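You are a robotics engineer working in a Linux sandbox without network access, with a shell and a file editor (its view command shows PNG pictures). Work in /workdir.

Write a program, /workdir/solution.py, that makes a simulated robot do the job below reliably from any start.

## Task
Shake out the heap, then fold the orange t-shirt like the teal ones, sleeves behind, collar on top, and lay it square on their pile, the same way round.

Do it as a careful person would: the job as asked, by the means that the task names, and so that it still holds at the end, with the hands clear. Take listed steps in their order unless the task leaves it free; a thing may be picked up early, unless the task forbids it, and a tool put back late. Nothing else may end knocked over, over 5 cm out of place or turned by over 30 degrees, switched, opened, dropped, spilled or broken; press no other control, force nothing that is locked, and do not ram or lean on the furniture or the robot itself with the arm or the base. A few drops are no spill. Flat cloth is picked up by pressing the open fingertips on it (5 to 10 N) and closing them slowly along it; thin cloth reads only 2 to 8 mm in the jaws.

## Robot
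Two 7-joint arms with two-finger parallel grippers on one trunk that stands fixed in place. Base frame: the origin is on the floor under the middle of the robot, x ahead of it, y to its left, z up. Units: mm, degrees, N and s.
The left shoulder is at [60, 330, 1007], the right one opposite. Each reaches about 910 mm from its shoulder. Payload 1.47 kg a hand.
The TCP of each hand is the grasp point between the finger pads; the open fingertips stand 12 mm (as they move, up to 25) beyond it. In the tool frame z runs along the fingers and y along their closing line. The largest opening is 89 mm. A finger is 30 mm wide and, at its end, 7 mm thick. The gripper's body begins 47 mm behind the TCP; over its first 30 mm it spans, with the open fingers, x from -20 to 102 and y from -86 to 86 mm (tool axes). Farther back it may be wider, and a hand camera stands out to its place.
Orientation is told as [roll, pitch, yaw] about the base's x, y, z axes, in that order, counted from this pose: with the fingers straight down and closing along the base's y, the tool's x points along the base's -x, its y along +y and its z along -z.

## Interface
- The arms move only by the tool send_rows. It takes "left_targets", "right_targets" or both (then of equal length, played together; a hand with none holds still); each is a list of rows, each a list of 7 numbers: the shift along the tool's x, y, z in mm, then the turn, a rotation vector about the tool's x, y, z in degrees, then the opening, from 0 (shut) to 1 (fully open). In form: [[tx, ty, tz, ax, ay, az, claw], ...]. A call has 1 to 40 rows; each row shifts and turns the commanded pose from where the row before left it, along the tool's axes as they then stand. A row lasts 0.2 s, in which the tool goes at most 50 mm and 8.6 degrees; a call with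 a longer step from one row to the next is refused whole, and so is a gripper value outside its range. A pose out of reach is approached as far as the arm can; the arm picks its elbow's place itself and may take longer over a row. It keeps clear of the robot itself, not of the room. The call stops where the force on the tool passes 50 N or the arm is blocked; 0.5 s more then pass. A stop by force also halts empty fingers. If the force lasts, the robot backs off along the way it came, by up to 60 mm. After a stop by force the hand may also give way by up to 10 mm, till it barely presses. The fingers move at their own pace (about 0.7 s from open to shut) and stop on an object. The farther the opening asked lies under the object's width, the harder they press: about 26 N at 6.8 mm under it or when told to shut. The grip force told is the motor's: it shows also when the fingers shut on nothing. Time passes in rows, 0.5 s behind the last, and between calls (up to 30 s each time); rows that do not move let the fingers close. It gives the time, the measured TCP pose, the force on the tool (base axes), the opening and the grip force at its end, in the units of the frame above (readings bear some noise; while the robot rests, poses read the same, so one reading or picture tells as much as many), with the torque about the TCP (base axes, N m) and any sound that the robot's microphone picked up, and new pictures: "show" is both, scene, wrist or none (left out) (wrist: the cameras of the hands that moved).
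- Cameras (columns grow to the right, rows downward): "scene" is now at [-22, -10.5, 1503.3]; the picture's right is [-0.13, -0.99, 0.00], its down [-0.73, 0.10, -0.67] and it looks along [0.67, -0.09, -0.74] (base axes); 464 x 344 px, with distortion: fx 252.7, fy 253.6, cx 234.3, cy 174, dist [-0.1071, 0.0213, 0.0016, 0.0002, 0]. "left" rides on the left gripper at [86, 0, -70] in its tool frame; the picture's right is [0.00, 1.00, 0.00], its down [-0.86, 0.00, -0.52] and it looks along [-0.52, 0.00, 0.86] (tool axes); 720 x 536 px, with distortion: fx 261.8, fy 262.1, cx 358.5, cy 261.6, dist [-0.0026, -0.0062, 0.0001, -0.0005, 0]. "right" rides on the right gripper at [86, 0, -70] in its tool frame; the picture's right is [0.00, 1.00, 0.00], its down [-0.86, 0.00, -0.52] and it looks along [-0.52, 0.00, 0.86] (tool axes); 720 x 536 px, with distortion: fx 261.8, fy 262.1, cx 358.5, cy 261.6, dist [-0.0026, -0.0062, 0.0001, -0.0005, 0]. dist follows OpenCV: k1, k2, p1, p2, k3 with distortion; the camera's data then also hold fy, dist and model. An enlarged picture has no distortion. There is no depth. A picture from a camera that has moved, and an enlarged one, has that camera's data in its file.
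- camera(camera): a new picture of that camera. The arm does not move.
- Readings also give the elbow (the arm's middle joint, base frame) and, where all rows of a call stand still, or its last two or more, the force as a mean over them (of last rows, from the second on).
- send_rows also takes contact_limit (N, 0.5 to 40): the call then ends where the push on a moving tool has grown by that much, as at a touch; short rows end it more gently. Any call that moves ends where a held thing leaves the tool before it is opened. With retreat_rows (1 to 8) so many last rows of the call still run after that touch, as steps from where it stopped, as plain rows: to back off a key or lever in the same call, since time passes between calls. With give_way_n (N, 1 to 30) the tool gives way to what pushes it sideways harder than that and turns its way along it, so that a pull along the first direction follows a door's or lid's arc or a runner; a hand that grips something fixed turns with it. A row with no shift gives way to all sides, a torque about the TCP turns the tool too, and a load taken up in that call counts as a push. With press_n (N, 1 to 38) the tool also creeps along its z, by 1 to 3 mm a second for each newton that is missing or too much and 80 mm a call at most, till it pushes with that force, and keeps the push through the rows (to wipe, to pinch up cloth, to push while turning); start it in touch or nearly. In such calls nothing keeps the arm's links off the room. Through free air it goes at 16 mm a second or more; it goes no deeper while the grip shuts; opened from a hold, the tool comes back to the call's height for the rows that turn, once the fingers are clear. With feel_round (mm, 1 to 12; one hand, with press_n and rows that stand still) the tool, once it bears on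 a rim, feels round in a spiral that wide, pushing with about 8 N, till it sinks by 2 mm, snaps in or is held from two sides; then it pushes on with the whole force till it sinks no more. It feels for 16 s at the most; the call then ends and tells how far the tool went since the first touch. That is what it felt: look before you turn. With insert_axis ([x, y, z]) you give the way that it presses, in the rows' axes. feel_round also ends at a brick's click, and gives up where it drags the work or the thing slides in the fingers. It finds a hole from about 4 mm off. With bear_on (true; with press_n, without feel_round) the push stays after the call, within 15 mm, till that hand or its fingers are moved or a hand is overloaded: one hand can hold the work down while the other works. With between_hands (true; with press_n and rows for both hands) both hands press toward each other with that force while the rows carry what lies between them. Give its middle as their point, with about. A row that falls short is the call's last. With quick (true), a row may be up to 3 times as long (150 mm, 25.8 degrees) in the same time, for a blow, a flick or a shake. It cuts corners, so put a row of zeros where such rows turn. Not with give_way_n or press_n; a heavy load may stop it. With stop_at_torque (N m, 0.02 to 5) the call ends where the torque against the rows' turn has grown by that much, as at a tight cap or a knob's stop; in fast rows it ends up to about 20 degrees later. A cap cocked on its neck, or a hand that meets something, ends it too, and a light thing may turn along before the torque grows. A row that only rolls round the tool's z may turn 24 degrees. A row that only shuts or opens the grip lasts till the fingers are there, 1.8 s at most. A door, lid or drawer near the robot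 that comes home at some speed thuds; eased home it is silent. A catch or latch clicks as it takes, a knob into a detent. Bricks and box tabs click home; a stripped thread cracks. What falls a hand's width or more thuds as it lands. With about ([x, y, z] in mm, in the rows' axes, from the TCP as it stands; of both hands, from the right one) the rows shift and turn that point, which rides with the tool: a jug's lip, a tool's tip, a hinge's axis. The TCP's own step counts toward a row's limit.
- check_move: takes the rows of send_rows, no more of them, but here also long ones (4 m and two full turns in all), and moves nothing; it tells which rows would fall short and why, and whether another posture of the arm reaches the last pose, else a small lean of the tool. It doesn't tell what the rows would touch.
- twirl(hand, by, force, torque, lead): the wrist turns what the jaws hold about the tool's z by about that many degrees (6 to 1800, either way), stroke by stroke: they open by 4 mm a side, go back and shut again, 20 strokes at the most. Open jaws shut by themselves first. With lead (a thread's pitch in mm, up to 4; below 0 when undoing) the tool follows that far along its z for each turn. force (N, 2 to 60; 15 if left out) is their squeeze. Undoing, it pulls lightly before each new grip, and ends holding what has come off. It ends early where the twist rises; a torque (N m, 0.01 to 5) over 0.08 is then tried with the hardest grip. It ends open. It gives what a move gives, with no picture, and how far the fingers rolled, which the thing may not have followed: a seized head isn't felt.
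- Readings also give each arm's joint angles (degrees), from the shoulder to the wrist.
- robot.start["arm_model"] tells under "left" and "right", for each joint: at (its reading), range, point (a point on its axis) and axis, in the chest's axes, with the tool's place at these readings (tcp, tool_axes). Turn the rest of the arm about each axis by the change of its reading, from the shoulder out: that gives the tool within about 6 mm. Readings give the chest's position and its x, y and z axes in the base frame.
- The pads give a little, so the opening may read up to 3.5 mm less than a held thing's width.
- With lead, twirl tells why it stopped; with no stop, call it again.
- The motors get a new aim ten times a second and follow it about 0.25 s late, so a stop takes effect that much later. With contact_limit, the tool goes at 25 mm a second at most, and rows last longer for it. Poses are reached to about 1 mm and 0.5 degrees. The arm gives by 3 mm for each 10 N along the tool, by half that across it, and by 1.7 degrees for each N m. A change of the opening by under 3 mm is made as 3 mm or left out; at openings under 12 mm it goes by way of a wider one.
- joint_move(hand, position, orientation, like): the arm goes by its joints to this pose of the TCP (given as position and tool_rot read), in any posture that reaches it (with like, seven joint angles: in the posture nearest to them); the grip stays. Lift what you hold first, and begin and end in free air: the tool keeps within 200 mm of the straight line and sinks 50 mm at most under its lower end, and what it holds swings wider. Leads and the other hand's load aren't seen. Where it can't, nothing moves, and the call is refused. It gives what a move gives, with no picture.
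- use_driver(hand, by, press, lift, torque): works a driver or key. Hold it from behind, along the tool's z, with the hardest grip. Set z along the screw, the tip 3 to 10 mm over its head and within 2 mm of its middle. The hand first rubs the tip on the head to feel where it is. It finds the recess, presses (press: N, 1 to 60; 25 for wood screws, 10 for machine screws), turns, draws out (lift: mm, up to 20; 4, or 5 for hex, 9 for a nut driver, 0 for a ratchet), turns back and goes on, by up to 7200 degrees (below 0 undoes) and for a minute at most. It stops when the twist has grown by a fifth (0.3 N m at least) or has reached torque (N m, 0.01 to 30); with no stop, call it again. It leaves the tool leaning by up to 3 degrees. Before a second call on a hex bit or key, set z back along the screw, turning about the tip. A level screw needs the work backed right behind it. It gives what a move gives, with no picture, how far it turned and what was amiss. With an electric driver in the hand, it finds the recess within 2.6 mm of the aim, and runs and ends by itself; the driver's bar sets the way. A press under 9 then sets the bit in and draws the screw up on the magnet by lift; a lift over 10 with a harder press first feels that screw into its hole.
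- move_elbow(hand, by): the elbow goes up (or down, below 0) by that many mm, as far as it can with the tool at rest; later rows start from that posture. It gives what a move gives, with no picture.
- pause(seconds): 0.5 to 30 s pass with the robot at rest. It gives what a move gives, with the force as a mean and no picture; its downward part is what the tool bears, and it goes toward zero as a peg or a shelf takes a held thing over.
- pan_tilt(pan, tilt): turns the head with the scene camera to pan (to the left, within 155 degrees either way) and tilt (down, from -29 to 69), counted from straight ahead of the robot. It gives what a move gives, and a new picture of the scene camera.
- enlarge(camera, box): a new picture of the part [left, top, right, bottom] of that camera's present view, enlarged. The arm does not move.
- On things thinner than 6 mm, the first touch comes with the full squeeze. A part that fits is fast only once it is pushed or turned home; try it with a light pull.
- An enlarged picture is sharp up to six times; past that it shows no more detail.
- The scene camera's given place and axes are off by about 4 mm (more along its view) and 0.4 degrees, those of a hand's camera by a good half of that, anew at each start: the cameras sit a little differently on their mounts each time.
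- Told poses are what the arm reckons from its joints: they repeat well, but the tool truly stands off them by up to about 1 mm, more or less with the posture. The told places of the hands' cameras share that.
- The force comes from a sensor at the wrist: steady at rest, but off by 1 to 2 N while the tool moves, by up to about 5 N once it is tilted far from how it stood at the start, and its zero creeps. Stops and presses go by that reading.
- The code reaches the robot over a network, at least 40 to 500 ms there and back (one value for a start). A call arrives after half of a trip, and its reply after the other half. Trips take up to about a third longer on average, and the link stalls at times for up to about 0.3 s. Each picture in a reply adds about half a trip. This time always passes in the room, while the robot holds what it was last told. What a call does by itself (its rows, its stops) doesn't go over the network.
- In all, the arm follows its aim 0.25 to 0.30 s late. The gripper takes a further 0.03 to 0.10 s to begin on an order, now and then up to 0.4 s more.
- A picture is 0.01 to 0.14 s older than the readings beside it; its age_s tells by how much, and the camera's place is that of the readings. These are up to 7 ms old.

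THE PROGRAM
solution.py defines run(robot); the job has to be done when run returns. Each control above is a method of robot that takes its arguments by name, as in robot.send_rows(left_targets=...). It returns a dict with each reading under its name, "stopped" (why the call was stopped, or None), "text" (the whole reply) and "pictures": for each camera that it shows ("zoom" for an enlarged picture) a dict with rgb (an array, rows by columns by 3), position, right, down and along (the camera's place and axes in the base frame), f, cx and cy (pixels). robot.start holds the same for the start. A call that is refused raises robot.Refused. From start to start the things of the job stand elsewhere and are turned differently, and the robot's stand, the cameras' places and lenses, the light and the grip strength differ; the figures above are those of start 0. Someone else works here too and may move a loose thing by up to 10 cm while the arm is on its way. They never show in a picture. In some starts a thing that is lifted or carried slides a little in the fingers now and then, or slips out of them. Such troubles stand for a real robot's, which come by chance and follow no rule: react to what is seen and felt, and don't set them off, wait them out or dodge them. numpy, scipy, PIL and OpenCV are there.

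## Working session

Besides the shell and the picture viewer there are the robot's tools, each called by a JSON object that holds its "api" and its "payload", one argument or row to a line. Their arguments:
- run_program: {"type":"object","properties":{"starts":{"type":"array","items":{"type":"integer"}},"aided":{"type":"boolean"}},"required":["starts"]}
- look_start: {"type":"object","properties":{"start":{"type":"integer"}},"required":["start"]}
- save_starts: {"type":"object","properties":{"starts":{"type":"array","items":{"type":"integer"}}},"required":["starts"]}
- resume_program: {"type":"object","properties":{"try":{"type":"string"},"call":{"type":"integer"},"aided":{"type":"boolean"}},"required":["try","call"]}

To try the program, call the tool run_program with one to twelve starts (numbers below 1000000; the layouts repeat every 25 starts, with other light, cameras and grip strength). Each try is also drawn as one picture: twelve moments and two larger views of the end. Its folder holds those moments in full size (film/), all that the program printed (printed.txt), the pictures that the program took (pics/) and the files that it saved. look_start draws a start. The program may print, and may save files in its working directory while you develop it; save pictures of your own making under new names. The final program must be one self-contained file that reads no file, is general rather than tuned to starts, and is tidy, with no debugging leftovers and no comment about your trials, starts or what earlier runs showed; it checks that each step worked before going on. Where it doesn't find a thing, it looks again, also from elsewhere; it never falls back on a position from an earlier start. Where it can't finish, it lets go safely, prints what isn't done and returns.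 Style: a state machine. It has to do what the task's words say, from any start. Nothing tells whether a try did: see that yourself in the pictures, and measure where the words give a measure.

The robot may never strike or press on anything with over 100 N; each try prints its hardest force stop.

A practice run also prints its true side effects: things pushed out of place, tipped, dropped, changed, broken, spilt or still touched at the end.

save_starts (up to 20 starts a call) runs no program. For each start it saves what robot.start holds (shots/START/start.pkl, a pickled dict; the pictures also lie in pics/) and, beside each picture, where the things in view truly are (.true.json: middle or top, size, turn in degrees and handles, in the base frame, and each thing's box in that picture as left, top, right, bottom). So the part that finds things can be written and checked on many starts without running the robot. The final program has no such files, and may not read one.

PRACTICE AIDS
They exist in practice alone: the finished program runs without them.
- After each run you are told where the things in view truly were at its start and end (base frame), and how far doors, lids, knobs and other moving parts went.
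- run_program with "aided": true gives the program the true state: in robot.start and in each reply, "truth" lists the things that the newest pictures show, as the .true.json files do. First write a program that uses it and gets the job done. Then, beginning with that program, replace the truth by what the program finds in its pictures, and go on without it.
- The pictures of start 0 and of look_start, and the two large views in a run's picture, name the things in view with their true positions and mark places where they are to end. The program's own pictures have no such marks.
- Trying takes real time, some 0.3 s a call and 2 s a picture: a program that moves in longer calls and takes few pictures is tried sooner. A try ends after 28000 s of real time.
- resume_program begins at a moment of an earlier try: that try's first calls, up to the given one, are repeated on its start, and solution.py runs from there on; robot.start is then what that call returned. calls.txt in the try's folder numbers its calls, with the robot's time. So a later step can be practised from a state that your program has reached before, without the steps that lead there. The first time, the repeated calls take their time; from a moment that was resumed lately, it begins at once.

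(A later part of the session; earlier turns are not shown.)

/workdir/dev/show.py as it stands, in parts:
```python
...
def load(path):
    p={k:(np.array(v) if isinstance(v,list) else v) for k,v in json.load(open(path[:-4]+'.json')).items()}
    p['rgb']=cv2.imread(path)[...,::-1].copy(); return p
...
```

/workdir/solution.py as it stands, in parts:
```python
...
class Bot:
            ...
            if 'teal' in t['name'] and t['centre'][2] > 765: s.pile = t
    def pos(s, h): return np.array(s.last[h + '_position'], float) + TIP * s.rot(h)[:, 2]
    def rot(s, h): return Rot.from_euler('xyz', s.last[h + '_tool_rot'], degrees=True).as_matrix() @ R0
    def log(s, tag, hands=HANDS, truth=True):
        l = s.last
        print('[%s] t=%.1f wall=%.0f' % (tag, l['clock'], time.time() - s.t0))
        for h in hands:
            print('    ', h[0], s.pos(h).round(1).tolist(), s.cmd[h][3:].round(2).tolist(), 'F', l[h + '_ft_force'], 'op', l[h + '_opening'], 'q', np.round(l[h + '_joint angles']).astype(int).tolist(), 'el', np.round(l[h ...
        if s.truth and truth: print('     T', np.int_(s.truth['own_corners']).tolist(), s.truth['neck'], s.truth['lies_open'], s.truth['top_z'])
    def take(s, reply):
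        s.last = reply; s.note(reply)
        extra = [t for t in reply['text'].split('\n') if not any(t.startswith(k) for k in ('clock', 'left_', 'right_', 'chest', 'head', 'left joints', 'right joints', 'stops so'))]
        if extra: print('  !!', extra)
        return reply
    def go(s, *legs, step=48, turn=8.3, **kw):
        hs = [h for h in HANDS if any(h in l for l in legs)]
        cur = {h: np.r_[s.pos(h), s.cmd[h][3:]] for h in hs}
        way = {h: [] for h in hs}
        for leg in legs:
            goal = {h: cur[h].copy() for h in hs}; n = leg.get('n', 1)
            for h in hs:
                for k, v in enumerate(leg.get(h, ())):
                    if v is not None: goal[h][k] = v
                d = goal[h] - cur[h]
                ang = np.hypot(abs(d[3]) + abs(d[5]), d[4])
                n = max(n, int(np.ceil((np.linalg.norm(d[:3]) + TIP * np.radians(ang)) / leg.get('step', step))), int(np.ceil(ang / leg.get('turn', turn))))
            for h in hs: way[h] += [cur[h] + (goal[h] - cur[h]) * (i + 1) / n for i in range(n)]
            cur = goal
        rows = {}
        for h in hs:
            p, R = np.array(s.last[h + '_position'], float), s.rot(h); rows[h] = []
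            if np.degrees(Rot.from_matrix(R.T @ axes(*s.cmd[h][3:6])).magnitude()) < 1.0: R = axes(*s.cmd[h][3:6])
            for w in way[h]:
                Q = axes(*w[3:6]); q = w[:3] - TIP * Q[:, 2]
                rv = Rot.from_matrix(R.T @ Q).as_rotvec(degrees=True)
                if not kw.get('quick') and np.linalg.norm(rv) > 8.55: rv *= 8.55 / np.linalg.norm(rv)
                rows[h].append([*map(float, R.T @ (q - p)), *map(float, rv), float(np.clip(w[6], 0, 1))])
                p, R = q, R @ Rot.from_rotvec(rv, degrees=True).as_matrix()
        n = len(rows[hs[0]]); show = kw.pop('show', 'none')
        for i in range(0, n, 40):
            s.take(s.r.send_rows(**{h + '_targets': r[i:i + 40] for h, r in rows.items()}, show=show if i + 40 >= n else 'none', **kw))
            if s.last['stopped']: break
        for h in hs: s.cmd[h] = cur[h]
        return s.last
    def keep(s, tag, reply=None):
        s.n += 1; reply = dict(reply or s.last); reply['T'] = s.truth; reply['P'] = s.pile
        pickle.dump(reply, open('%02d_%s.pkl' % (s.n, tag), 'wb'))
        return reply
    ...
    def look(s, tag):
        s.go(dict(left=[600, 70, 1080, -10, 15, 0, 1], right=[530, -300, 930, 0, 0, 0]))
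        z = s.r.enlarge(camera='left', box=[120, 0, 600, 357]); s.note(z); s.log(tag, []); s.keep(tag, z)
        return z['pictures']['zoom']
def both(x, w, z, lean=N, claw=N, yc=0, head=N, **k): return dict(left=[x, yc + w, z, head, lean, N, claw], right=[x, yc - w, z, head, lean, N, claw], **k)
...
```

View /tmp/m.png

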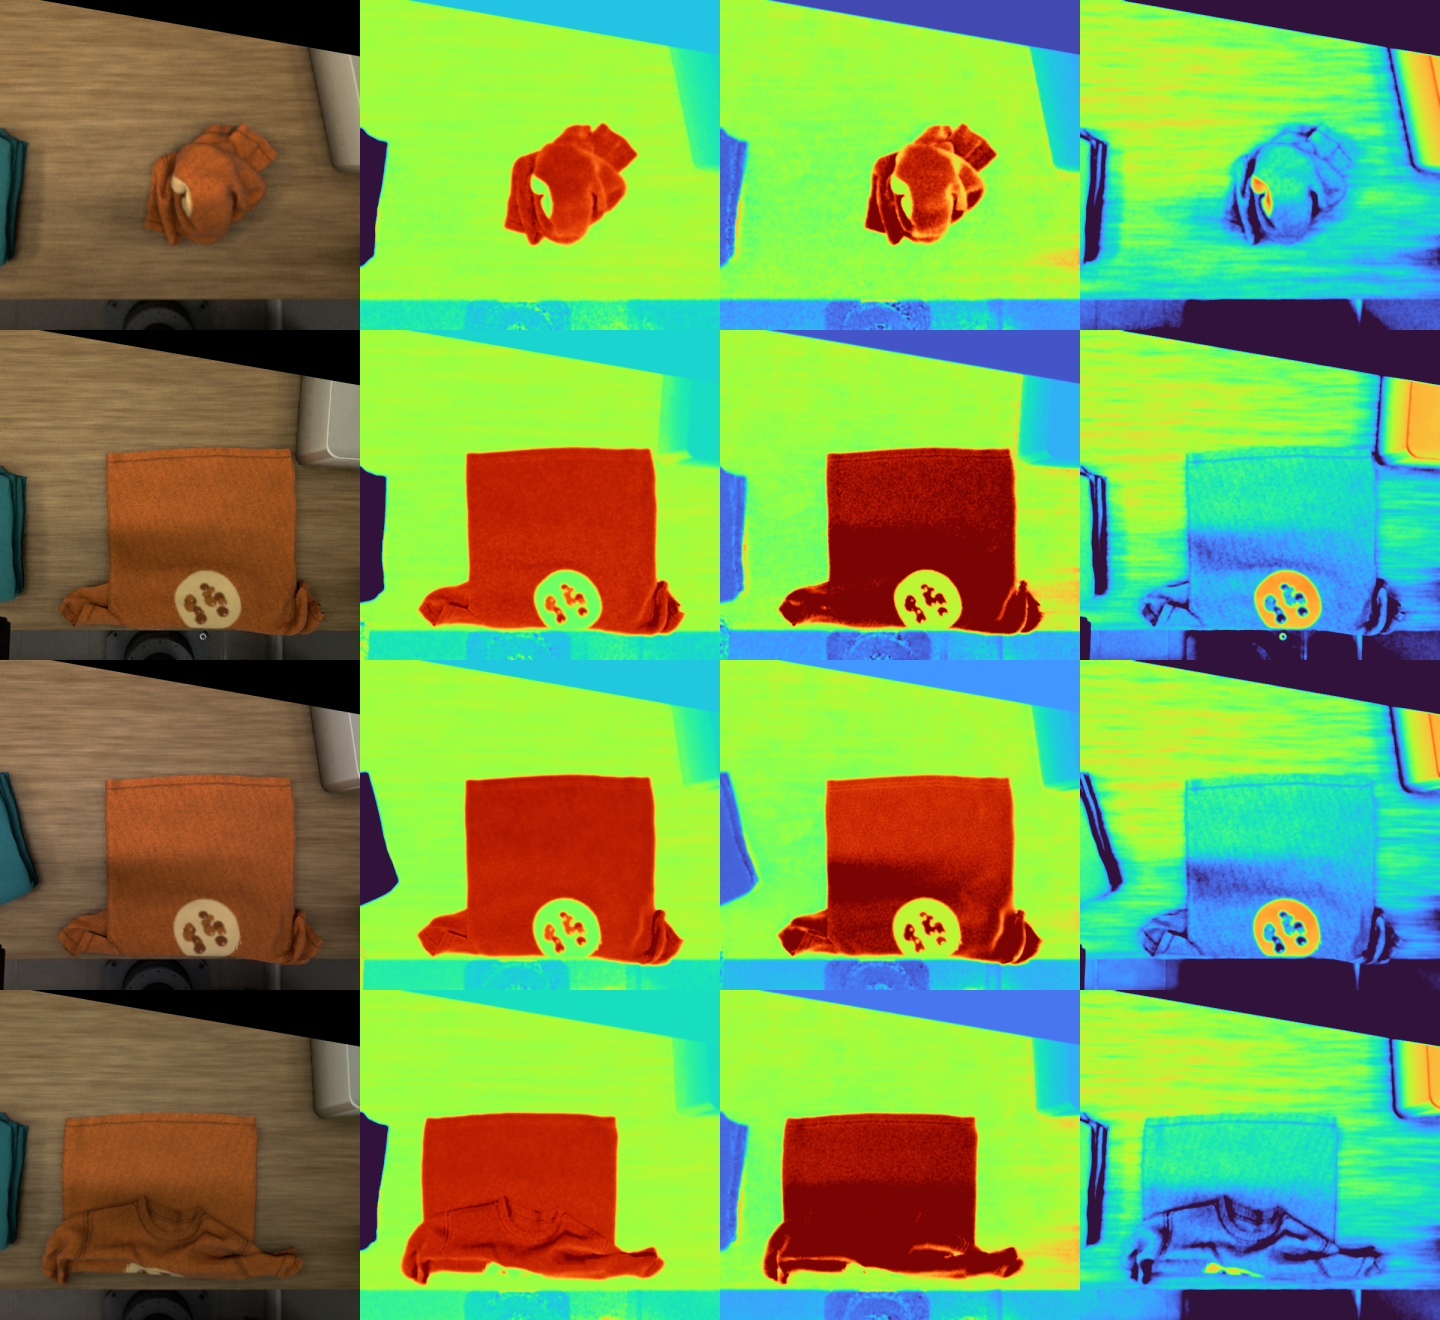

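```bash
cd /workdir; cat > dev/lib3.py <<'EOF'
import time, pickle
import numpy as np, cv2
from scipy import ndimage
from scipy.spatial.transform import Rotation as Rot
HANDS = ('left', 'right')
SH = {'left': np.array([60., 330, 1007]), 'right': np.array([60., -330, 1007])}
TIP = 25.0; ZT = 740.0; N = None
_log = open('log.txt', 'w')
def print(*a):
    _log.write(' '.join(map(str, a)) + '\n'); _log.flush()
def unit(deg): return np.array([np.cos(np.radians(deg)), np.sin(np.radians(deg))])
def bearing(v): return float(np.degrees(np.arctan2(v[1], v[0])))
def perp(v): return np.array([-v[1], v[0]])
def axes(p):
    return (Rot.from_rotvec([p[4], -p[3], 0], degrees=True) * Rot.from_euler('z', p[5], degrees=True)).as_matrix() @ np.diag([1., -1, -1])
def span(h, p):
    z = axes(p)[:, 2]; a = np.array(p[:3]) - (247 + TIP) * z - SH[h]
    az = a @ z
    return np.hypot(az, np.sqrt(a @ a - az * az) - 76)
def P(xy, z, lean=(0, 0), spin=0, claw=0): return np.array([xy[0], xy[1], z, lean[0], lean[1], spin, claw], float)
def reachable(h, p, d=None, lim=622):
    """add lean along d till in reach"""
    d = unit(bearing(p[:2] - SH[h][:2]) * 0.6) if d is None else d
    best = None
    for k in np.arange(0, 80, 1.0):
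        q = p.copy(); q[3:5] += k * d; s = span(h, q)
        if s <= lim: return q
        if best is None or s < best[0]: best = (s, q)
    return best[1]
def low(p):
    """height of the fingertip centre over the lowest finger corner"""
    R = axes(p); return 15 * abs(R[2, 0]) + (44.5 * p[6] + 7) * abs(R[2, 1])
def contact(h, xy, spin, claw, lean=(0, 0), z0=ZT):
    p = P(xy, z0 + 45, lean, spin, claw)
    d = unit(spin); d = d * np.sign(d @ (p[:2] - SH[h][:2]))
    p = reachable(h, p, d)
    R = axes(p); tilt = np.degrees(np.arcsin(R[2, 0]))
    p[:2] += 13 * R[:2, 0] * np.clip(tilt / 15, -1, 1)
    p = reachable(h, p, d, 628); p[2] = z0 + low(p)
    return p
def moved(p, dxy=(0, 0), dz=0, claw=None):
    q = p.copy(); q[:2] += dxy; q[2] += dz
    if claw is not None: q[6] = claw
    return q
# ---------------------------------------------------------------- vision
X0, X1, Y0, Y1 = 330, 1030, -560, 620
def project(pic, Pt):
    Pt = np.asarray(Pt, np.float32) - np.float32(pic['position'])
    z = np.maximum(Pt @ np.float32(pic['along']), 1)
    x = Pt @ np.float32(pic['right']) / z; y = Pt @ np.float32(pic['down']) / z
    k1, k2, p1, p2, k3 = map(float, pic.get('dist', [0] * 5))
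    r = x * x + y * y; bad = r > 3.5; r = np.minimum(r, 3.5)
    g = 1 + r * (k1 + r * (k2 + r * k3))
    u = x * g + 2 * p1 * x * y + p2 * (r + 2 * x * x); v = y * g + p1 * (r + 2 * y * y) + 2 * p2 * x * y
    return np.where(bad, -9, pic['f'] * u + pic['cx']).astype(np.float32), np.where(bad, -9, pic.get('fy', pic['f']) * v + pic['cy']).astype(np.float32)
class View:
    def __init__(s, pics, z, wood=None):
        X, Y = np.mgrid[X0:X1, Y0:Y1].astype(np.float32); G = np.stack([X, Y, 0 * X + z], -1)
        s.rgb = np.zeros(X.shape + (3,), np.uint8); s.seen = np.zeros(X.shape, bool); s.eye = np.array(pics[0]['position'], float); s.z = z
        for p in pics:
            u, v = project(p, G); H, W = p['rgb'].shape[:2]
            ok = (u > 1) & (u < W - 2) & (v > 1) & (v < H - 2)
            s.rgb[ok] = cv2.remap(np.ascontiguousarray(p['rgb']), u, v, cv2.INTER_LINEAR)[ok]; s.seen |= ok
        L = np.log(cv2.GaussianBlur(s.rgb.astype(np.float32), (0, 0), 1.2) + 4)
        a, b = L[..., 0] - L[..., 1], L[..., 1] - L[..., 2]; s.lum = L[..., 1]
        lit = s.seen & (s.rgb.max(2) > 28)
        if wood is None:
            k = lit & (a > 0.08) & (b > 0.15) & (a < 0.5)
            wood = np.median(a[k]), np.median(b[k])
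        s.wood = wood; s.a, s.b = a - wood[0], b - wood[1]
        s.orange = lit & (s.a > 0.2) & (s.b > -0.1)
        s.teal = lit & (s.a < -0.55)
        s.shirt = blob(s.orange, 7)
    def local(s, img, o, d, us, vs):
        U, V = np.meshgrid(us, vs, indexing='ij'); n = perp(d)
        return cv2.remap(img.astype(np.float32), np.float32(o[1] + U * d[1] + V * n[1] - Y0), np.float32(o[0] + U * d[0] + V * n[0] - X0), cv2.INTER_LINEAR)
def disc(r): return cv2.getStructuringElement(cv2.MORPH_ELLIPSE, (2 * r + 1,) * 2)
def blob(m, r):
    m = cv2.morphologyEx(cv2.morphologyEx(np.uint8(m), cv2.MORPH_OPEN, disc(2)), cv2.MORPH_CLOSE, disc(r))
    n, lab, st, _ = cv2.connectedComponentsWithStats(m)
    if n < 2: return m > 0
    return ndimage.binary_fill_holes(lab == 1 + np.argmax(st[1:, 4]))
def points(m): return np.argwhere(m) + np.array([X0, Y0], float)
def outline(m):
    c = max(cv2.findContours(np.uint8(m), cv2.RETR_EXTERNAL, cv2.CHAIN_APPROX_NONE)[0], key=len)[:, 0]
    return c[:, ::-1] + np.array([X0, Y0], float)
def sides(v, m, o, d, us):
    vs = np.arange(-280, 281.); M = v.local(m, o, d, us, vs) > 0.5
    ok = M.any(1)
    return np.where(ok, vs[M.argmax(1)], np.nan), np.where(ok, vs[::-1][M[:, ::-1].argmax(1)], np.nan)
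def ends(v, m, o, d, vs):
    us = np.arange(-300, 600.); M = v.local(m, o, d, us, vs).T > 0.5
    ok = M.any(1)
    return np.where(ok, us[M.argmax(1)], np.nan), np.where(ok, us[::-1][M[:, ::-1].argmax(1)], np.nan)
def find_hem(v):
    c = points(v.shirt).mean(0); g = np.arange(-420, 421, 4.); best = (-9,)
    for ang in range(0, 360, 3):
        d = unit(ang); M = v.local(v.shirt, c, d, g, g)
        box = lambda h, w, ay: cv2.boxFilter(M, -1, (w, h), anchor=(w // 2, ay), normalize=False, borderType=cv2.BORDER_CONSTANT)
        inner, outer = box(30, 77, 0), box(36, 89, 6)
        sc = (inner - 1.5 * (outer - inner)) / (30 * 77)
        i, j = np.unravel_index(sc.argmax(), sc.shape)
        if sc[i, j] > best[0]: best = (sc[i, j], c + g[i] * d + g[j] * perp(d), d)
    sc, o, d = best
    for _ in range(2):
        us = np.arange(30, 200, 5.); lo, hi = sides(v, v.shirt, o, d, us); k = np.abs(hi - lo - np.nanmedian(hi - lo)) < 8
        if k.sum() < 8: break
        sl, off = np.polyfit(us[k], (lo + hi)[k] / 2, 1)
        o = o + off * perp(d); d = unit(bearing(d) + np.degrees(np.arctan(sl)))
        o = o + d * np.nanmedian(ends(v, v.shirt, o, d, np.arange(-130, 131, 10.))[0])
    return sc, o, d, np.nanmedian(hi - lo)
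def rect(m):
    (cx, cy), (w, h), a = cv2.minAreaRect(np.float32(outline(m)))
    return np.array([cx, cy]), (w, h), a
# ---------------------------------------------------------------- robot
class Bot:
    def __init__(s, robot, poses=None):
        s.r = robot; s.last = robot.start; s.t0 = time.time(); s.n = 0; s.wood = None
        s.cmd = {h: P(s.pos(h), s.pos(h)[2], (0, 0), -180 if h == 'left' else 180, 1) for h in HANDS}
        for h, p in (poses or {}).items(): s.cmd[h][3:] = p
        s.truth = None; s.pile = None; s.note(robot.start)
    def note(s, l):
        for t in l.get('truth', []) or []:
            if 'orange' in t['name']: s.truth = t
            if 'teal' in t['name'] and t['centre'][2] > 765: s.pile = t
    def pos(s, h): return np.array(s.last[h + '_position'], float) + TIP * s.rot(h)[:, 2]
    def rot(s, h): return Rot.from_euler('xyz', s.last[h + '_tool_rot'], degrees=True).as_matrix() @ np.diag([-1., 1, -1])
    def now(s, h): return np.r_[s.pos(h), s.cmd[h][3:]]
    def log(s, tag, hands=HANDS, truth=True):
        l = s.last
        print('[%s] t=%.1f wall=%.0f' % (tag, l['clock'], time.time() - s.t0))
        for h in hands:
            print('    ', h[0], s.pos(h).round(1).tolist(), s.cmd[h][3:].round(1).tolist(), 'F', l[h + '_ft_force'], 'op', l[h + '_opening'], 'q', np.round(l[h + '_joint angles']).astype(int).tolist())
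        if s.truth and truth: print('     T', np.int_(s.truth['own_corners']).tolist(), s.truth['neck'], s.truth['lies_open'], s.truth['top_z'])
    def take(s, reply):
        s.last = reply; s.note(reply)
        extra = [t for t in reply['text'].split('\n') if t and not any(t.startswith(k) for k in ('clock', 'left_', 'right_', 'chest', 'head', 'left joints', 'right joints', 'stops so'))]
        if extra: print('  !!', extra)
        return reply
    def go(s, *legs, step=48, turn=8.3, auto=True, **kw):
        hs = [h for h in HANDS if any(h in l for l in legs)]
        cur = {h: s.now(h) for h in hs}
        way = {h: [] for h in hs}
        for leg in legs:
            goal = {h: np.array(leg.get(h, cur[h]), float) for h in hs}; n = leg.get('n', 1)
            for h in hs:
                if auto and h in leg: goal[h] = reachable(h, goal[h], lim=630)
                d = goal[h] - cur[h]
                ang = np.hypot(np.hypot(d[3], d[4]), d[5]) * 1.03 + 0.3 * min(np.hypot(d[3], d[4]), abs(d[5]))
                n = max(n, int(np.ceil((np.linalg.norm(d[:3]) + TIP * np.radians(np.hypot(d[3], d[4]))) / leg.get('step', step))), int(np.ceil(ang / leg.get('turn', turn))))
            for h in hs: way[h] += [cur[h] + (goal[h] - cur[h]) * (i + 1) / n for i in range(n)]
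            cur = goal
        rows = {}
        for h in hs:
            p, R = np.array(s.last[h + '_position'], float), s.rot(h); rows[h] = []
            if np.degrees(Rot.from_matrix(R.T @ axes(s.cmd[h])).magnitude()) < 1.0: R = axes(s.cmd[h])
            for w in way[h]:
                if span(h, w) > 636: w[:] = reachable(h, w, lim=636)
                Q = axes(w); q = w[:3] - TIP * Q[:, 2]
                rv = Rot.from_matrix(R.T @ Q).as_rotvec(degrees=True)
                if not kw.get('quick') and np.linalg.norm(rv) > 8.55: rv *= 8.55 / np.linalg.norm(rv)
                if not kw.get('quick') and np.linalg.norm(q - p) > 49.8: q = p + (q - p) * 49.8 / np.linalg.norm(q - p)
                rows[h].append([*map(float, R.T @ (q - p)), *map(float, rv), float(np.clip(w[6], 0, 1))])
                p, R = q, R @ Rot.from_rotvec(rv, degrees=True).as_matrix()
        n = len(rows[hs[0]]); show = kw.pop('show', 'none')
        for i in range(0, n, 40):
            s.take(s.r.send_rows(**{h + '_targets': r[i:i + 40] for h, r in rows.items()}, show=show if i + 40 >= n else 'none', **kw))
            if s.last['stopped']: break
        for h in hs:
            err = [Rot.from_matrix(s.rot(h).T @ axes(w)).magnitude() + 1e-3 * np.linalg.norm(w[:3] - s.pos(h)) for w in way[h]]
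            k = len(err) - 1 if err[-1] < 0.04 else int(np.argmin(err))
            s.cmd[h] = way[h][k]
        return s.last
    def keep(s, tag, pics):
        s.n += 1
        pickle.dump(dict(pictures=pics, T=s.truth, P=s.pile), open('%02d_%s.pkl' % (s.n, tag), 'wb'))
    def ready(s):
        for h, y in (('right', -260), ('left', 230)):
            s.take(s.r.joint_move(hand=h, position=[540, y, 980], orientation=[0, 0, 180], like=[12, 10, 5, 115, 0, 50, 15])); s.cmd[h][3:6] = 0
    def pinch(s, Ps, press=7, hover=60, show='none', drift=None, via=None):
        at = lambda dz: {h: moved(p, dz=dz) for h, p in Ps.items()}
        s.go(*(via or []), at(hover), at(18), dict(at(7), n=2))
        for i in range(3):
            s.take(s.r.send_rows(**{h + '_targets': [[0, 0, 0, 0, 0, 0, float(p[6])]] * 3 for h, p in Ps.items()}, press_n=press))
            if all(s.last[h + '_ft_force'][2] > 0.4 * press for h in Ps): break
        s.log('press', list(Ps), False)
        rows = {}
        for h, p in Ps.items():
            d = axes(p).T @ np.r_[(drift or {}).get(h, (0, 0)), 0]
            rows[h + '_targets'] = [[*map(float, d / 4), 0, 0, 0, float(p[6] * f)] for f in (.78, .56, .34, 0)]
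        s.take(s.r.send_rows(**rows, press_n=press, show=show))
        for h in Ps: s.cmd[h][6] = 0
        s.log('pinched', list(Ps))
    def release(s, hands, op=0.3, up=60, sweep=None, show='none'):
        Ps = {h: s.now(h) for h in hands}; sw = lambda h: (sweep or {}).get(h, np.zeros(2))
        s.go(dict({h: moved(p, sw(h) * 0.3, 2, op) for h, p in Ps.items()}, n=3), dict({h: moved(p, sw(h), 4, op) for h, p in Ps.items()}, n=3), {h: moved(p, sw(h), up, op) for h, p in Ps.items()}, show=show)
    def look(s, tag, z=743, at=(610, 50, 1150), box=(130, 0, 590, 342)):
        legs = dict(left=P(at, at[2], (18, 0), 0, 1))
        if s.pos('right')[1] > -285: legs['right'] = P((530, -300), 930, claw=s.cmd['right'][6])
        s.go(legs)
        a = s.r.camera(camera='left'); b = s.r.enlarge(camera='left', box=list(box)); s.note(a); s.log(tag, [])
        pics = dict(left=a['pictures']['left'], zoom=b['pictures']['zoom']); s.keep(tag, pics)
        v = View([pics['left'], pics['zoom']], z, s.wood); s.wood = v.wood
        return v
def both(x, w, z, lean=0, yc=0, spin=0, claw=0, **k):
    return {**{h: reachable(h, P((x, yc + sg * w), z, (lean, 0), sg * spin, claw), lim=612) for h, sg in (('left', 1), ('right', -1))}, **k}
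def stretch(b, wmax, slack=6):
    b.go({h: moved(b.now(h), (0, sg * (wmax - (b.pos('left')[1] - b.pos('right')[1]) / 2))) for h, sg in (('left', 1), ('right', -1))}, contact_limit=3, step=5); b.log('taut')
    return (b.pos('left')[1] - b.pos('right')[1]) / 2 - slack
def shake(b, x, w, z, yc=0, spin=0):
    top = both(x, w, z + 80, yc=yc, spin=spin); bot = {h: moved(p, dz=-100) for h, p in top.items()}
    b.go(top); b.go(bot, bot, top, top, bot, bot, step=140, quick=True, show='scene'); b.log('shaken')
def lay(b, w, x_from, x_to, L, yc=0, spin=0, lean_end=0, sweep=0):
    sg = np.sign(x_to - x_from); z1 = ZT + L + 10; xm = x_to - sg * 35
    end = both(x_to, w, ZT + 30, lean_end, yc, spin, step=20)
    for h in HANDS: end[h][2] = ZT + 6 + low(moved(end[h], claw=0.3))
    legs = [both(x_from, w, z1, 0, yc, spin)]; legs.append(dict(legs[0], n=2))
    for f in (1 / 3, 2 / 3, 1): legs.append(both(x_from + f * (xm - x_from), w, z1 + f * (end['left'][2] + 22 - z1), lean_end * f, yc, spin, step=38))
    b.go(*legs, end); b.log('laid'); b.release(HANDS, sweep={h: np.array([sg * sweep, 0]) for h in HANDS})
EOF
cat > dev/e5.py <<'EOF'
def pass1(b):
    def tips():
        oc = np.array(b.truth['own_corners'])[2:, :2]; return oc[np.argsort(oc[:, 1])]
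    b.pinch(dict(right=contact('right', tips()[0], 0, .5)), hover=130, via=[dict(left=P((540, 240), 920, claw=.5))])
    b.go(dict(right=moved(b.now('right'), dz=25)), dict(right=P((660, -165), 770)), show='scene')
    b.pinch(dict(left=contact('left', tips()[1], 0, .5)), hover=130)
    b.go(dict(left=moved(b.now('left'), dz=35)), both(640, 150, 950), both(640, 170, 1080))
    w = stretch(b, 260); shake(b, 640, w, 1080)
    lay(b, w, 770, 490, 290, yc=15)
def hempass(b, v, faceup, V):
    sc, o, d, W = find_hem(v); print('hem', sc, o, d, W)
    spin = V['hspin'] if faceup else 0
    Ps = {}; drift = {}
    for h, sg in (('left', 1), ('right', -1)):
        n = perp(d) * np.sign(perp(d)[1]) * sg
        u = np.nanmedian(ends(v, v.shirt, o, d, np.arange(120, 141.) * np.sign(n @ perp(d)))[0])
        if spin: Ps[h] = contact(h, o + d * (u + 12) + n * (W / 2 - 18), -sg * 90, .35); drift[h] = d * 15
        else: Ps[h] = contact(h, o + d * (u + 17) + n * (W / 2 - 13), 0, .35); drift[h] = -n * 15
    b.pinch(Ps, drift=drift, hover=100)
    sp = -90 if spin else 0
    b.go({h: moved(b.now(h), dz=40) for h in HANDS}, both(660, 122, 1000, spin=sp), both(620, 118, 1200, spin=sp))
    w = stretch(b, 170); shake(b, 620, w, 1200, spin=sp)
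    if faceup: lay(b, w, 870, 475, 420, spin=sp, lean_end=V['hlean'], sweep=15)
    else: lay(b, w, 480, 845, 420)
def flap(b, v, o, d, sg, u, op, V, tag):
    """fold the edge at u on side sg (of perp d) in"""
    n = perp(d) * sg; h = 'left' if n[1] > 0 else 'right'
    lo, hi = sides(v, v.shirt, o, d, np.arange(u - 12, u + 13.)); e = np.nanmax(hi if sg > 0 else -lo)
    gap = 89 * op; fold = 91
    spin = bearing(d * np.sign(d[0]))
    p = contact(h, o + d * u + n * (e + 3 - gap / 2), spin, op)
    b.pinch({h: p}, drift={h: -n * gap / 2}, show='wrist')
    r = e + 3 - gap - fold; q = b.now(h); rot = V['rot']
    legs = []
    for a in (40, 90, 135, 180):
        k = moved(q, -n * (r * (1 - np.cos(np.radians(a))) - V['short'] * a / 180), np.sin(np.radians(a)) * r * 0.85 + 12 * min(1, a / 90))
        k[3:5] += n * rot * a / 180
        legs.append({h: k, 'step': 18})
    legs[-1][h][2] = ZT + 8 + low(moved(legs[-1][h], claw=.3))
    print('flap', tag, e, r)
    b.go(*legs, show='wrist'); b.log('carried', [h])
    b.release([h], sweep={h: -n * V['sweep']})
    if h == 'left': b.go({h: moved(b.now(h), (0, 170), 60)})
    else: b.go({h: P((530, -300), 930, claw=.3)})
def half(b, v, o, d, V):
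    us = np.arange(30, 380, 10.); lo, hi = sides(v, v.shirt, o, d, us); print('strip', lo, hi)
    u1 = np.nanmax(ends(v, v.shirt, o, d, np.arange(-70, 71, 5.))[1]); u0 = np.nanmedian(ends(v, v.shirt, o, d, np.arange(-70, 71, 5.))[0])
    hemfar = d[0] < 0
    by_hem = (V['half'] == 'far') == hemfar
    fwd = d if by_hem else -d
    Ps = {}; drift = {}; op = V['hop']; gap = 89 * op
    for sg in (1, -1):
        n = perp(d) * sg; h = 'left' if n[1] > 0 else 'right'; s2 = 1 if h == 'left' else -1
        uu = u0 + 22 if by_hem else u1 - 48
        l, r = sides(v, v.shirt, o, d, np.arange(uu - 10, uu + 11.)); e = min(105, np.nanmedian(r if sg > 0 else -l))
        base = bearing(d * np.sign(d[0]))
        if V['hx']:
            ue = ends(v, v.shirt, o, d, sg * np.arange(e - 30, e - 10))[0 if by_hem else 1]; ue = np.nanmedian(ue); ue = np.clip(ue, *sorted([(455 - o[0]) / d[0], (2000 - o[0]) / d[0]]))
            Ps[h] = contact(h, o + d * ue + fwd * (gap / 2 - 3) + n * (e - 24), base + s2 * 90, op, lean=-n * 12); drift[h] = fwd * gap / 2
            uh = ue + (gap - 3) * (1 if by_hem else -1)
        else:
            Ps[h] = contact(h, o + d * uu + n * (e + 3 - gap / 2), base, op, lean=-n * 8); drift[h] = -n * gap / 2; uh = uu
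    b.pinch(Ps, drift=drift, show='wrist', via=[{h: moved(p, (0, 60 * (1 if h == 'left' else -1)), 100) for h, p in Ps.items()}])
    uf = (u0 + u1 - 20) / 2
    r = abs(uh - uf); Q = {h: b.now(h) for h in HANDS}; legs = []
    for a in (25, 55, 90, 125, 155, 180):
        leg = {'step': 30}
        for h, q in Q.items():
            k = moved(q, fwd * (r * (1 - np.cos(np.radians(a))) - 12 * a / 180), np.sin(np.radians(a)) * r * 0.8 + 18 * min(1, a / 90))
            k[3] = 0 if fwd[0] > 0 else q[3] + (55 - q[3]) * a / 180
            k = reachable(h, k, np.array([1., 0]), 625)
            if a == 180: k[2] = ZT + 16 + low(moved(k, claw=.35))
            leg[h] = k
        legs.append(leg)
    b.go(*legs, show='both'); b.log('halved')
    b.release(HANDS, op=.35, sweep={h: fwd * 18 for h in HANDS})
    b.go({h: moved(b.now(h), (-40, 70 * (1 if h == 'left' else -1)), 50) for h in HANDS})
    return fwd, by_hem
def transfer(b, v, fwd, by_hem, V):
    c = points(v.shirt).mean(0); lo, hi = sides(v, v.shirt, c, fwd, np.arange(-70, 70, 5.))
    sl, off = np.polyfit(np.arange(-70, 70, 5.), (lo + hi) / 2, 1); c = c + off * perp(fwd); fwd = unit(bearing(fwd) + np.degrees(sl))
    e0, e1 = ends(v, v.shirt, c, fwd, np.arange(-60, 61, 5.)); L = np.nanmax(e1) - np.nanmedian(e0); edge = c + fwd * np.nanmedian(e0)
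    print('package', c, fwd, L, np.median(hi - lo))
    op = V['top']; gap = 89 * op; near = fwd[0] > 0; lean = V['tlean'] if near else 5
    flip = near == by_hem
    spin = bearing(fwd * np.sign(fwd[0])) + (90 if flip else -90)
    cl = np.cos(np.radians(lean))
    p = P(edge + fwd * (gap / 2 * cl - 8), 0, fwd * lean, spin, op); p[2] = ZT + low(p) - (3 if op > .6 else 0)
    p = reachable('left', p, unit(-90)); print('tpose', p)
    b.go(dict(left=moved(p, -fwd * 10, 70)), dict(left=moved(p, -fwd * 10, 15)), dict(left=moved(p, -fwd * 10, 4), n=3), show='wrist'); b.log('tdown', ['left'])
    p1 = moved(p, fwd * V['push'], 1)
    p2 = moved(p1, fwd * 4, claw=0.25); p2[2] = ZT + low(p2) + 2
    b.go(dict(left=p1, step=8), dict(left=p2, n=7), dict(left=moved(p2, claw=0)), show='both'); b.log('tshut', ['left'])
    q = b.now('left')
    up = P(edge + fwd * L * 0.75, ZT + L + 5, (0, 0), spin); 
    mid = (q + up) / 2; mid[2] += 35
    b.go(dict(left=mid, step=30), dict(left=up, step=30), dict(left=moved(up, dz=70)), show='both'); b.log('thang', ['left'])
    b.keep('hang', dict(zoom=b.r.enlarge(camera='scene', box=[130, 70, 330, 220])['pictures']['zoom']))
    pc = np.array(b.pile['centre'][:2]); pd = unit(b.pile['yaw'] + 90); spin = bearing(pd) - 90
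    hold = 22
    far = pc + pd * 114; nearp = pc - pd * (114 - hold); ZP = 782
    b.go(dict(left=P(far + pd * 15, ZP + L + 20, (10, 0), spin), step=35), show='scene'); b.log('tover', ['left'])
    le = V['plean']
    legs = [dict(left=P(far + pd * 5, ZP + L - hold - 5, pd * 10, spin), step=15)]
    for f in (.33, .66, .9): legs.append(dict(left=P(far + f * (nearp - far), ZP + 20 + (L - hold - 25) * np.sqrt(1 - f) * (1 - f) ** .3, pd * (10 + f * (le - 10)), spin), step=22))
    legs.append(dict(left=P(nearp, ZP + 16, pd * le, spin), step=10))
    b.go(*legs, show='both'); b.log('tlaid', ['left'])
    q = b.now('left'); b.go(dict(left=moved(q, dz=6, claw=.4), n=4), dict(left=moved(q, -pd * 50, 12, .4), step=12), dict(left=moved(q, -pd * 50, 110, .4)), show='both')
    b.look('final', 800, at=(pc[0] - 40, pc[1], 1020))
BASE = dict(hspin=0, hlean=45, order='sh', op=.3, uh=25, rot=0, short=6, sweep=20, half='near', hx=1, hop=.4, top=.6, tlean=35, push=20, plean=50)
VARS = {0: {}, 5: dict(order='hs', half='far', hx=0, op=.4), 7: dict(rot=25, hx=0, uh=70, tlean=20, push=5), 8: dict(op=.4, sweep=0, short=0, half='far', hx=0, hop=.3, top=.7), 10: dict(op=.22, rot=25, sweep=30, tlean=45, push=30, top=.5), 12: dict(order='hs', uh=70, short=-5, hop=.3),
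        1: {}, 2: dict(hspin=1, hlean=25, order='hs', hx=0, op=.4), 3: dict(hlean=0, rot=25, uh=70, tlean=20, push=5), 4: dict(hspin=1, hlean=0, op=.4, sweep=0, short=0, half='far', hx=0), 6: dict(op=.22, rot=25, sweep=30, tlean=45, push=30, top=.5), 9: dict(hspin=1, hlean=40, order='hs', uh=70, short=-5, hop=.3)}
def run(robot):
    k = FS[round(robot.start['pictures']['scene']['f'], 1)]; V = {**BASE, **VARS[k]}; print(k, V)
    b = Bot(robot); faceup = b.truth['neck'][0] < 650
    b.ready(); pass1(b); v = b.look('pass1'); hempass(b, v, faceup, V); v = b.look('pass2')
    sc, o, d, W = find_hem(v); print('hem', sc, o, d, W)
    for sg in (1, -1):
        for w in V['order']: flap(b, v, o, d, sg, 325 if w == 's' else V['uh'], V['op'], V, w)
        v = b.look('side')
    fwd, by_hem = half(b, v, o, d, V); v = b.look('half', 755)
    transfer(b, v, fwd, by_hem, V)
EOF
cat > dev/mock.py <<'EOF'
"""Dry run: integrates rows, checks limits and reach; pictures are canned."""
import pickle, sys, os, glob, numpy as np
from scipy.spatial.transform import Rotation as Rot
R0=np.diag([-1.,1,-1]); SH={'left':np.array([60.,330,1007]),'right':np.array([60.,-330,1007])}
class Mock:
    class Refused(Exception): pass
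    def __init__(s,start,looks):
        s.start=pickle.load(open(f'/workdir/shots/{start}/start.pkl','rb')); s.looks=looks; s.k=-1; s.t=0; s.calls=0
        import json; s.truth=json.load(open(f'/workdir/shots/{start}/pics/000_scene.true.json'))['things']+[dict(name='teal',centre=[640,355,771],yaw=-85)]
        s.start['truth']=s.truth
        s.p={h:np.array(s.start[h+'_position']) for h in SH}; s.R={h:R0.copy() for h in SH}; s.c={h:1 for h in SH}; s.F=0
    def reply(s,pics={},stopped=None):
        d=dict(s.start); d.update(clock=s.t,text='',pictures=pics,truth=s.truth,stopped=stopped); s.calls+=1
        for h in SH:
            d[h+'_position']=list(s.p[h]); d[h+'_tool_rot']=list(Rot.from_matrix(s.R[h]@R0).as_euler('xyz',degrees=True)); d[h+'_opening']=max(5,89*s.c[h]); d[h+'_ft_force']=[0,0,s.F]
        return d
    def send_rows(s,left_targets=None,right_targets=None,quick=False,show='none',contact_limit=None,press_n=None,**k):
        T={h:r for h,r in (('left',left_targets),('right',right_targets)) if r}
        n=len(next(iter(T.values()))); assert 1<=n<=40 and all(len(r)==n for r in T.values())
        st=None
        if contact_limit: n=(n+1)//2; st='the force on the tool changed by as much as was asked'
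        for i in range(n):
            for h,r in T.items():
                w=np.array(r[i]); m=3 if quick else 1; assert np.isfinite(w).all()
                assert np.linalg.norm(w[:3])<=50*m and np.linalg.norm(w[3:6])<=8.6*m and 0<=w[6]<=1,w
                s.p[h]=s.p[h]+s.R[h]@w[:3]; s.R[h]=s.R[h]@Rot.from_rotvec(w[3:6],degrees=True).as_matrix(); s.c[h]=w[6]
                z=s.R[h][:,2]; a=s.p[h]-247*z-SH[h]; sp=np.hypot(a@z,np.sqrt(a@a-(a@z)**2)-76)
                if sp>640: print('REACH call',s.calls,h,s.p[h].round(),round(sp))
                for c in [(102,86,-47),(102,-86,-47),(102,0,-47)]:
                    if (s.p[h]+s.R[h]@(np.array(c)*[1,.6,1]))[2]<745 and s.p[h][0]>440: print('BODY low',s.calls,h,s.p[h].round())
            if np.linalg.norm(s.p['left']-s.p['right'])<110: print('CLOSE',s.calls,s.p)
        s.t+=.2*n+.7; s.F=7 if press_n else 0
        return s.reply(s.start['pictures'],st)
    def joint_move(s,hand,position,orientation,like=None):
        s.p[hand]=np.array(position,float); s.R[hand]=Rot.from_euler('xyz',orientation,degrees=True).as_matrix()@R0; s.t+=4; return s.reply()
    def camera(s,camera):
        if camera!='left': return s.reply(s.start['pictures'])
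        s.k=min(s.k+1,len(s.looks)-1); d=pickle.load(open(s.looks[s.k],'rb')); p=d['pictures']; s.cur=p
        return s.reply({camera:p.get('left',p['zoom'])})
    def enlarge(s,camera,box): return s.reply({'zoom':s.cur['zoom'] if camera=='left' else s.start['pictures']['scene']})
    def pan_tilt(s,pan,tilt): return s.reply(s.start['pictures'])
    def pause(s,seconds): s.t+=seconds; return s.reply()
if __name__=='__main__':
    looks=[os.path.abspath(x) for x in sys.argv[2:]]; src=open('/workdir/solution.py').read()
    os.makedirs('/tmp/mock',exist_ok=True); os.chdir('/tmp/mock')
    for st in sys.argv[1].split(','):
        g={'__name__':'solution'}; exec(compile(src,'/workdir/solution.py','exec'),g); m=Mock(int(st),looks); g['run'](m); print(st,'ok t',round(m.t),'calls',m.calls)
EOF
python3 -c "
import pickle
print('FS =',{round(pickle.load(open(f'shots/{s}/start.pkl','rb'))['pictures']['scene']['f'],1):s for s in range(25)})" > dev/fs.py
cat dev/lib3.py dev/fs.py dev/e5.py > solution.py
time python3 dev/mock.py 0,5,7,10,1,2,4,9 runs/007_start5/02_pass1.pkl runs/007_start5/03_pass2.pkl 2>&1 | cut -c1-150 | tail -50; grep -A1 "^hem\|^flap" /tmp/mock/log.txt | grep -v '^\[\|--'
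```

```text
0 ok t 165 calls 79
REACH call 69 left [844.   0. 759.] 641
REACH call 69 left [844.   0. 755.] 642
REACH call 69 left [844.   0. 752.] 643
REACH call 69 left [844.   0. 748.] 645
5 ok t 163 calls 79
7 ok t 162 calls 79
10 ok t 167 calls 79
1 ok t 165 calls 79
2 ok t 164 calls 79
REACH call 69 left [844.   0. 759.] 641
REACH call 69 left [844.   0. 755.] 642
REACH call 69 left [844.   0. 752.] 643
REACH call 69 left [844.   0. 748.] 645
4 ok t 165 calls 79
9 ok t 167 calls 79
hem 0.9106473 [747.14508681  35.76368055] [-0.99998823 -0.00485161] 324.0
hem 0.94540256 [874.77129256   9.05245818] [-0.99888877 -0.04712983] 320.0
flap h 160.0 45.30000000000001
flap s 195.0 80.30000000000001
flap h 160.0 45.30000000000001
flap s 203.0 88.30000000000001
real	0m14.296s
user	0m14.234s
sys	0m0.465s
```

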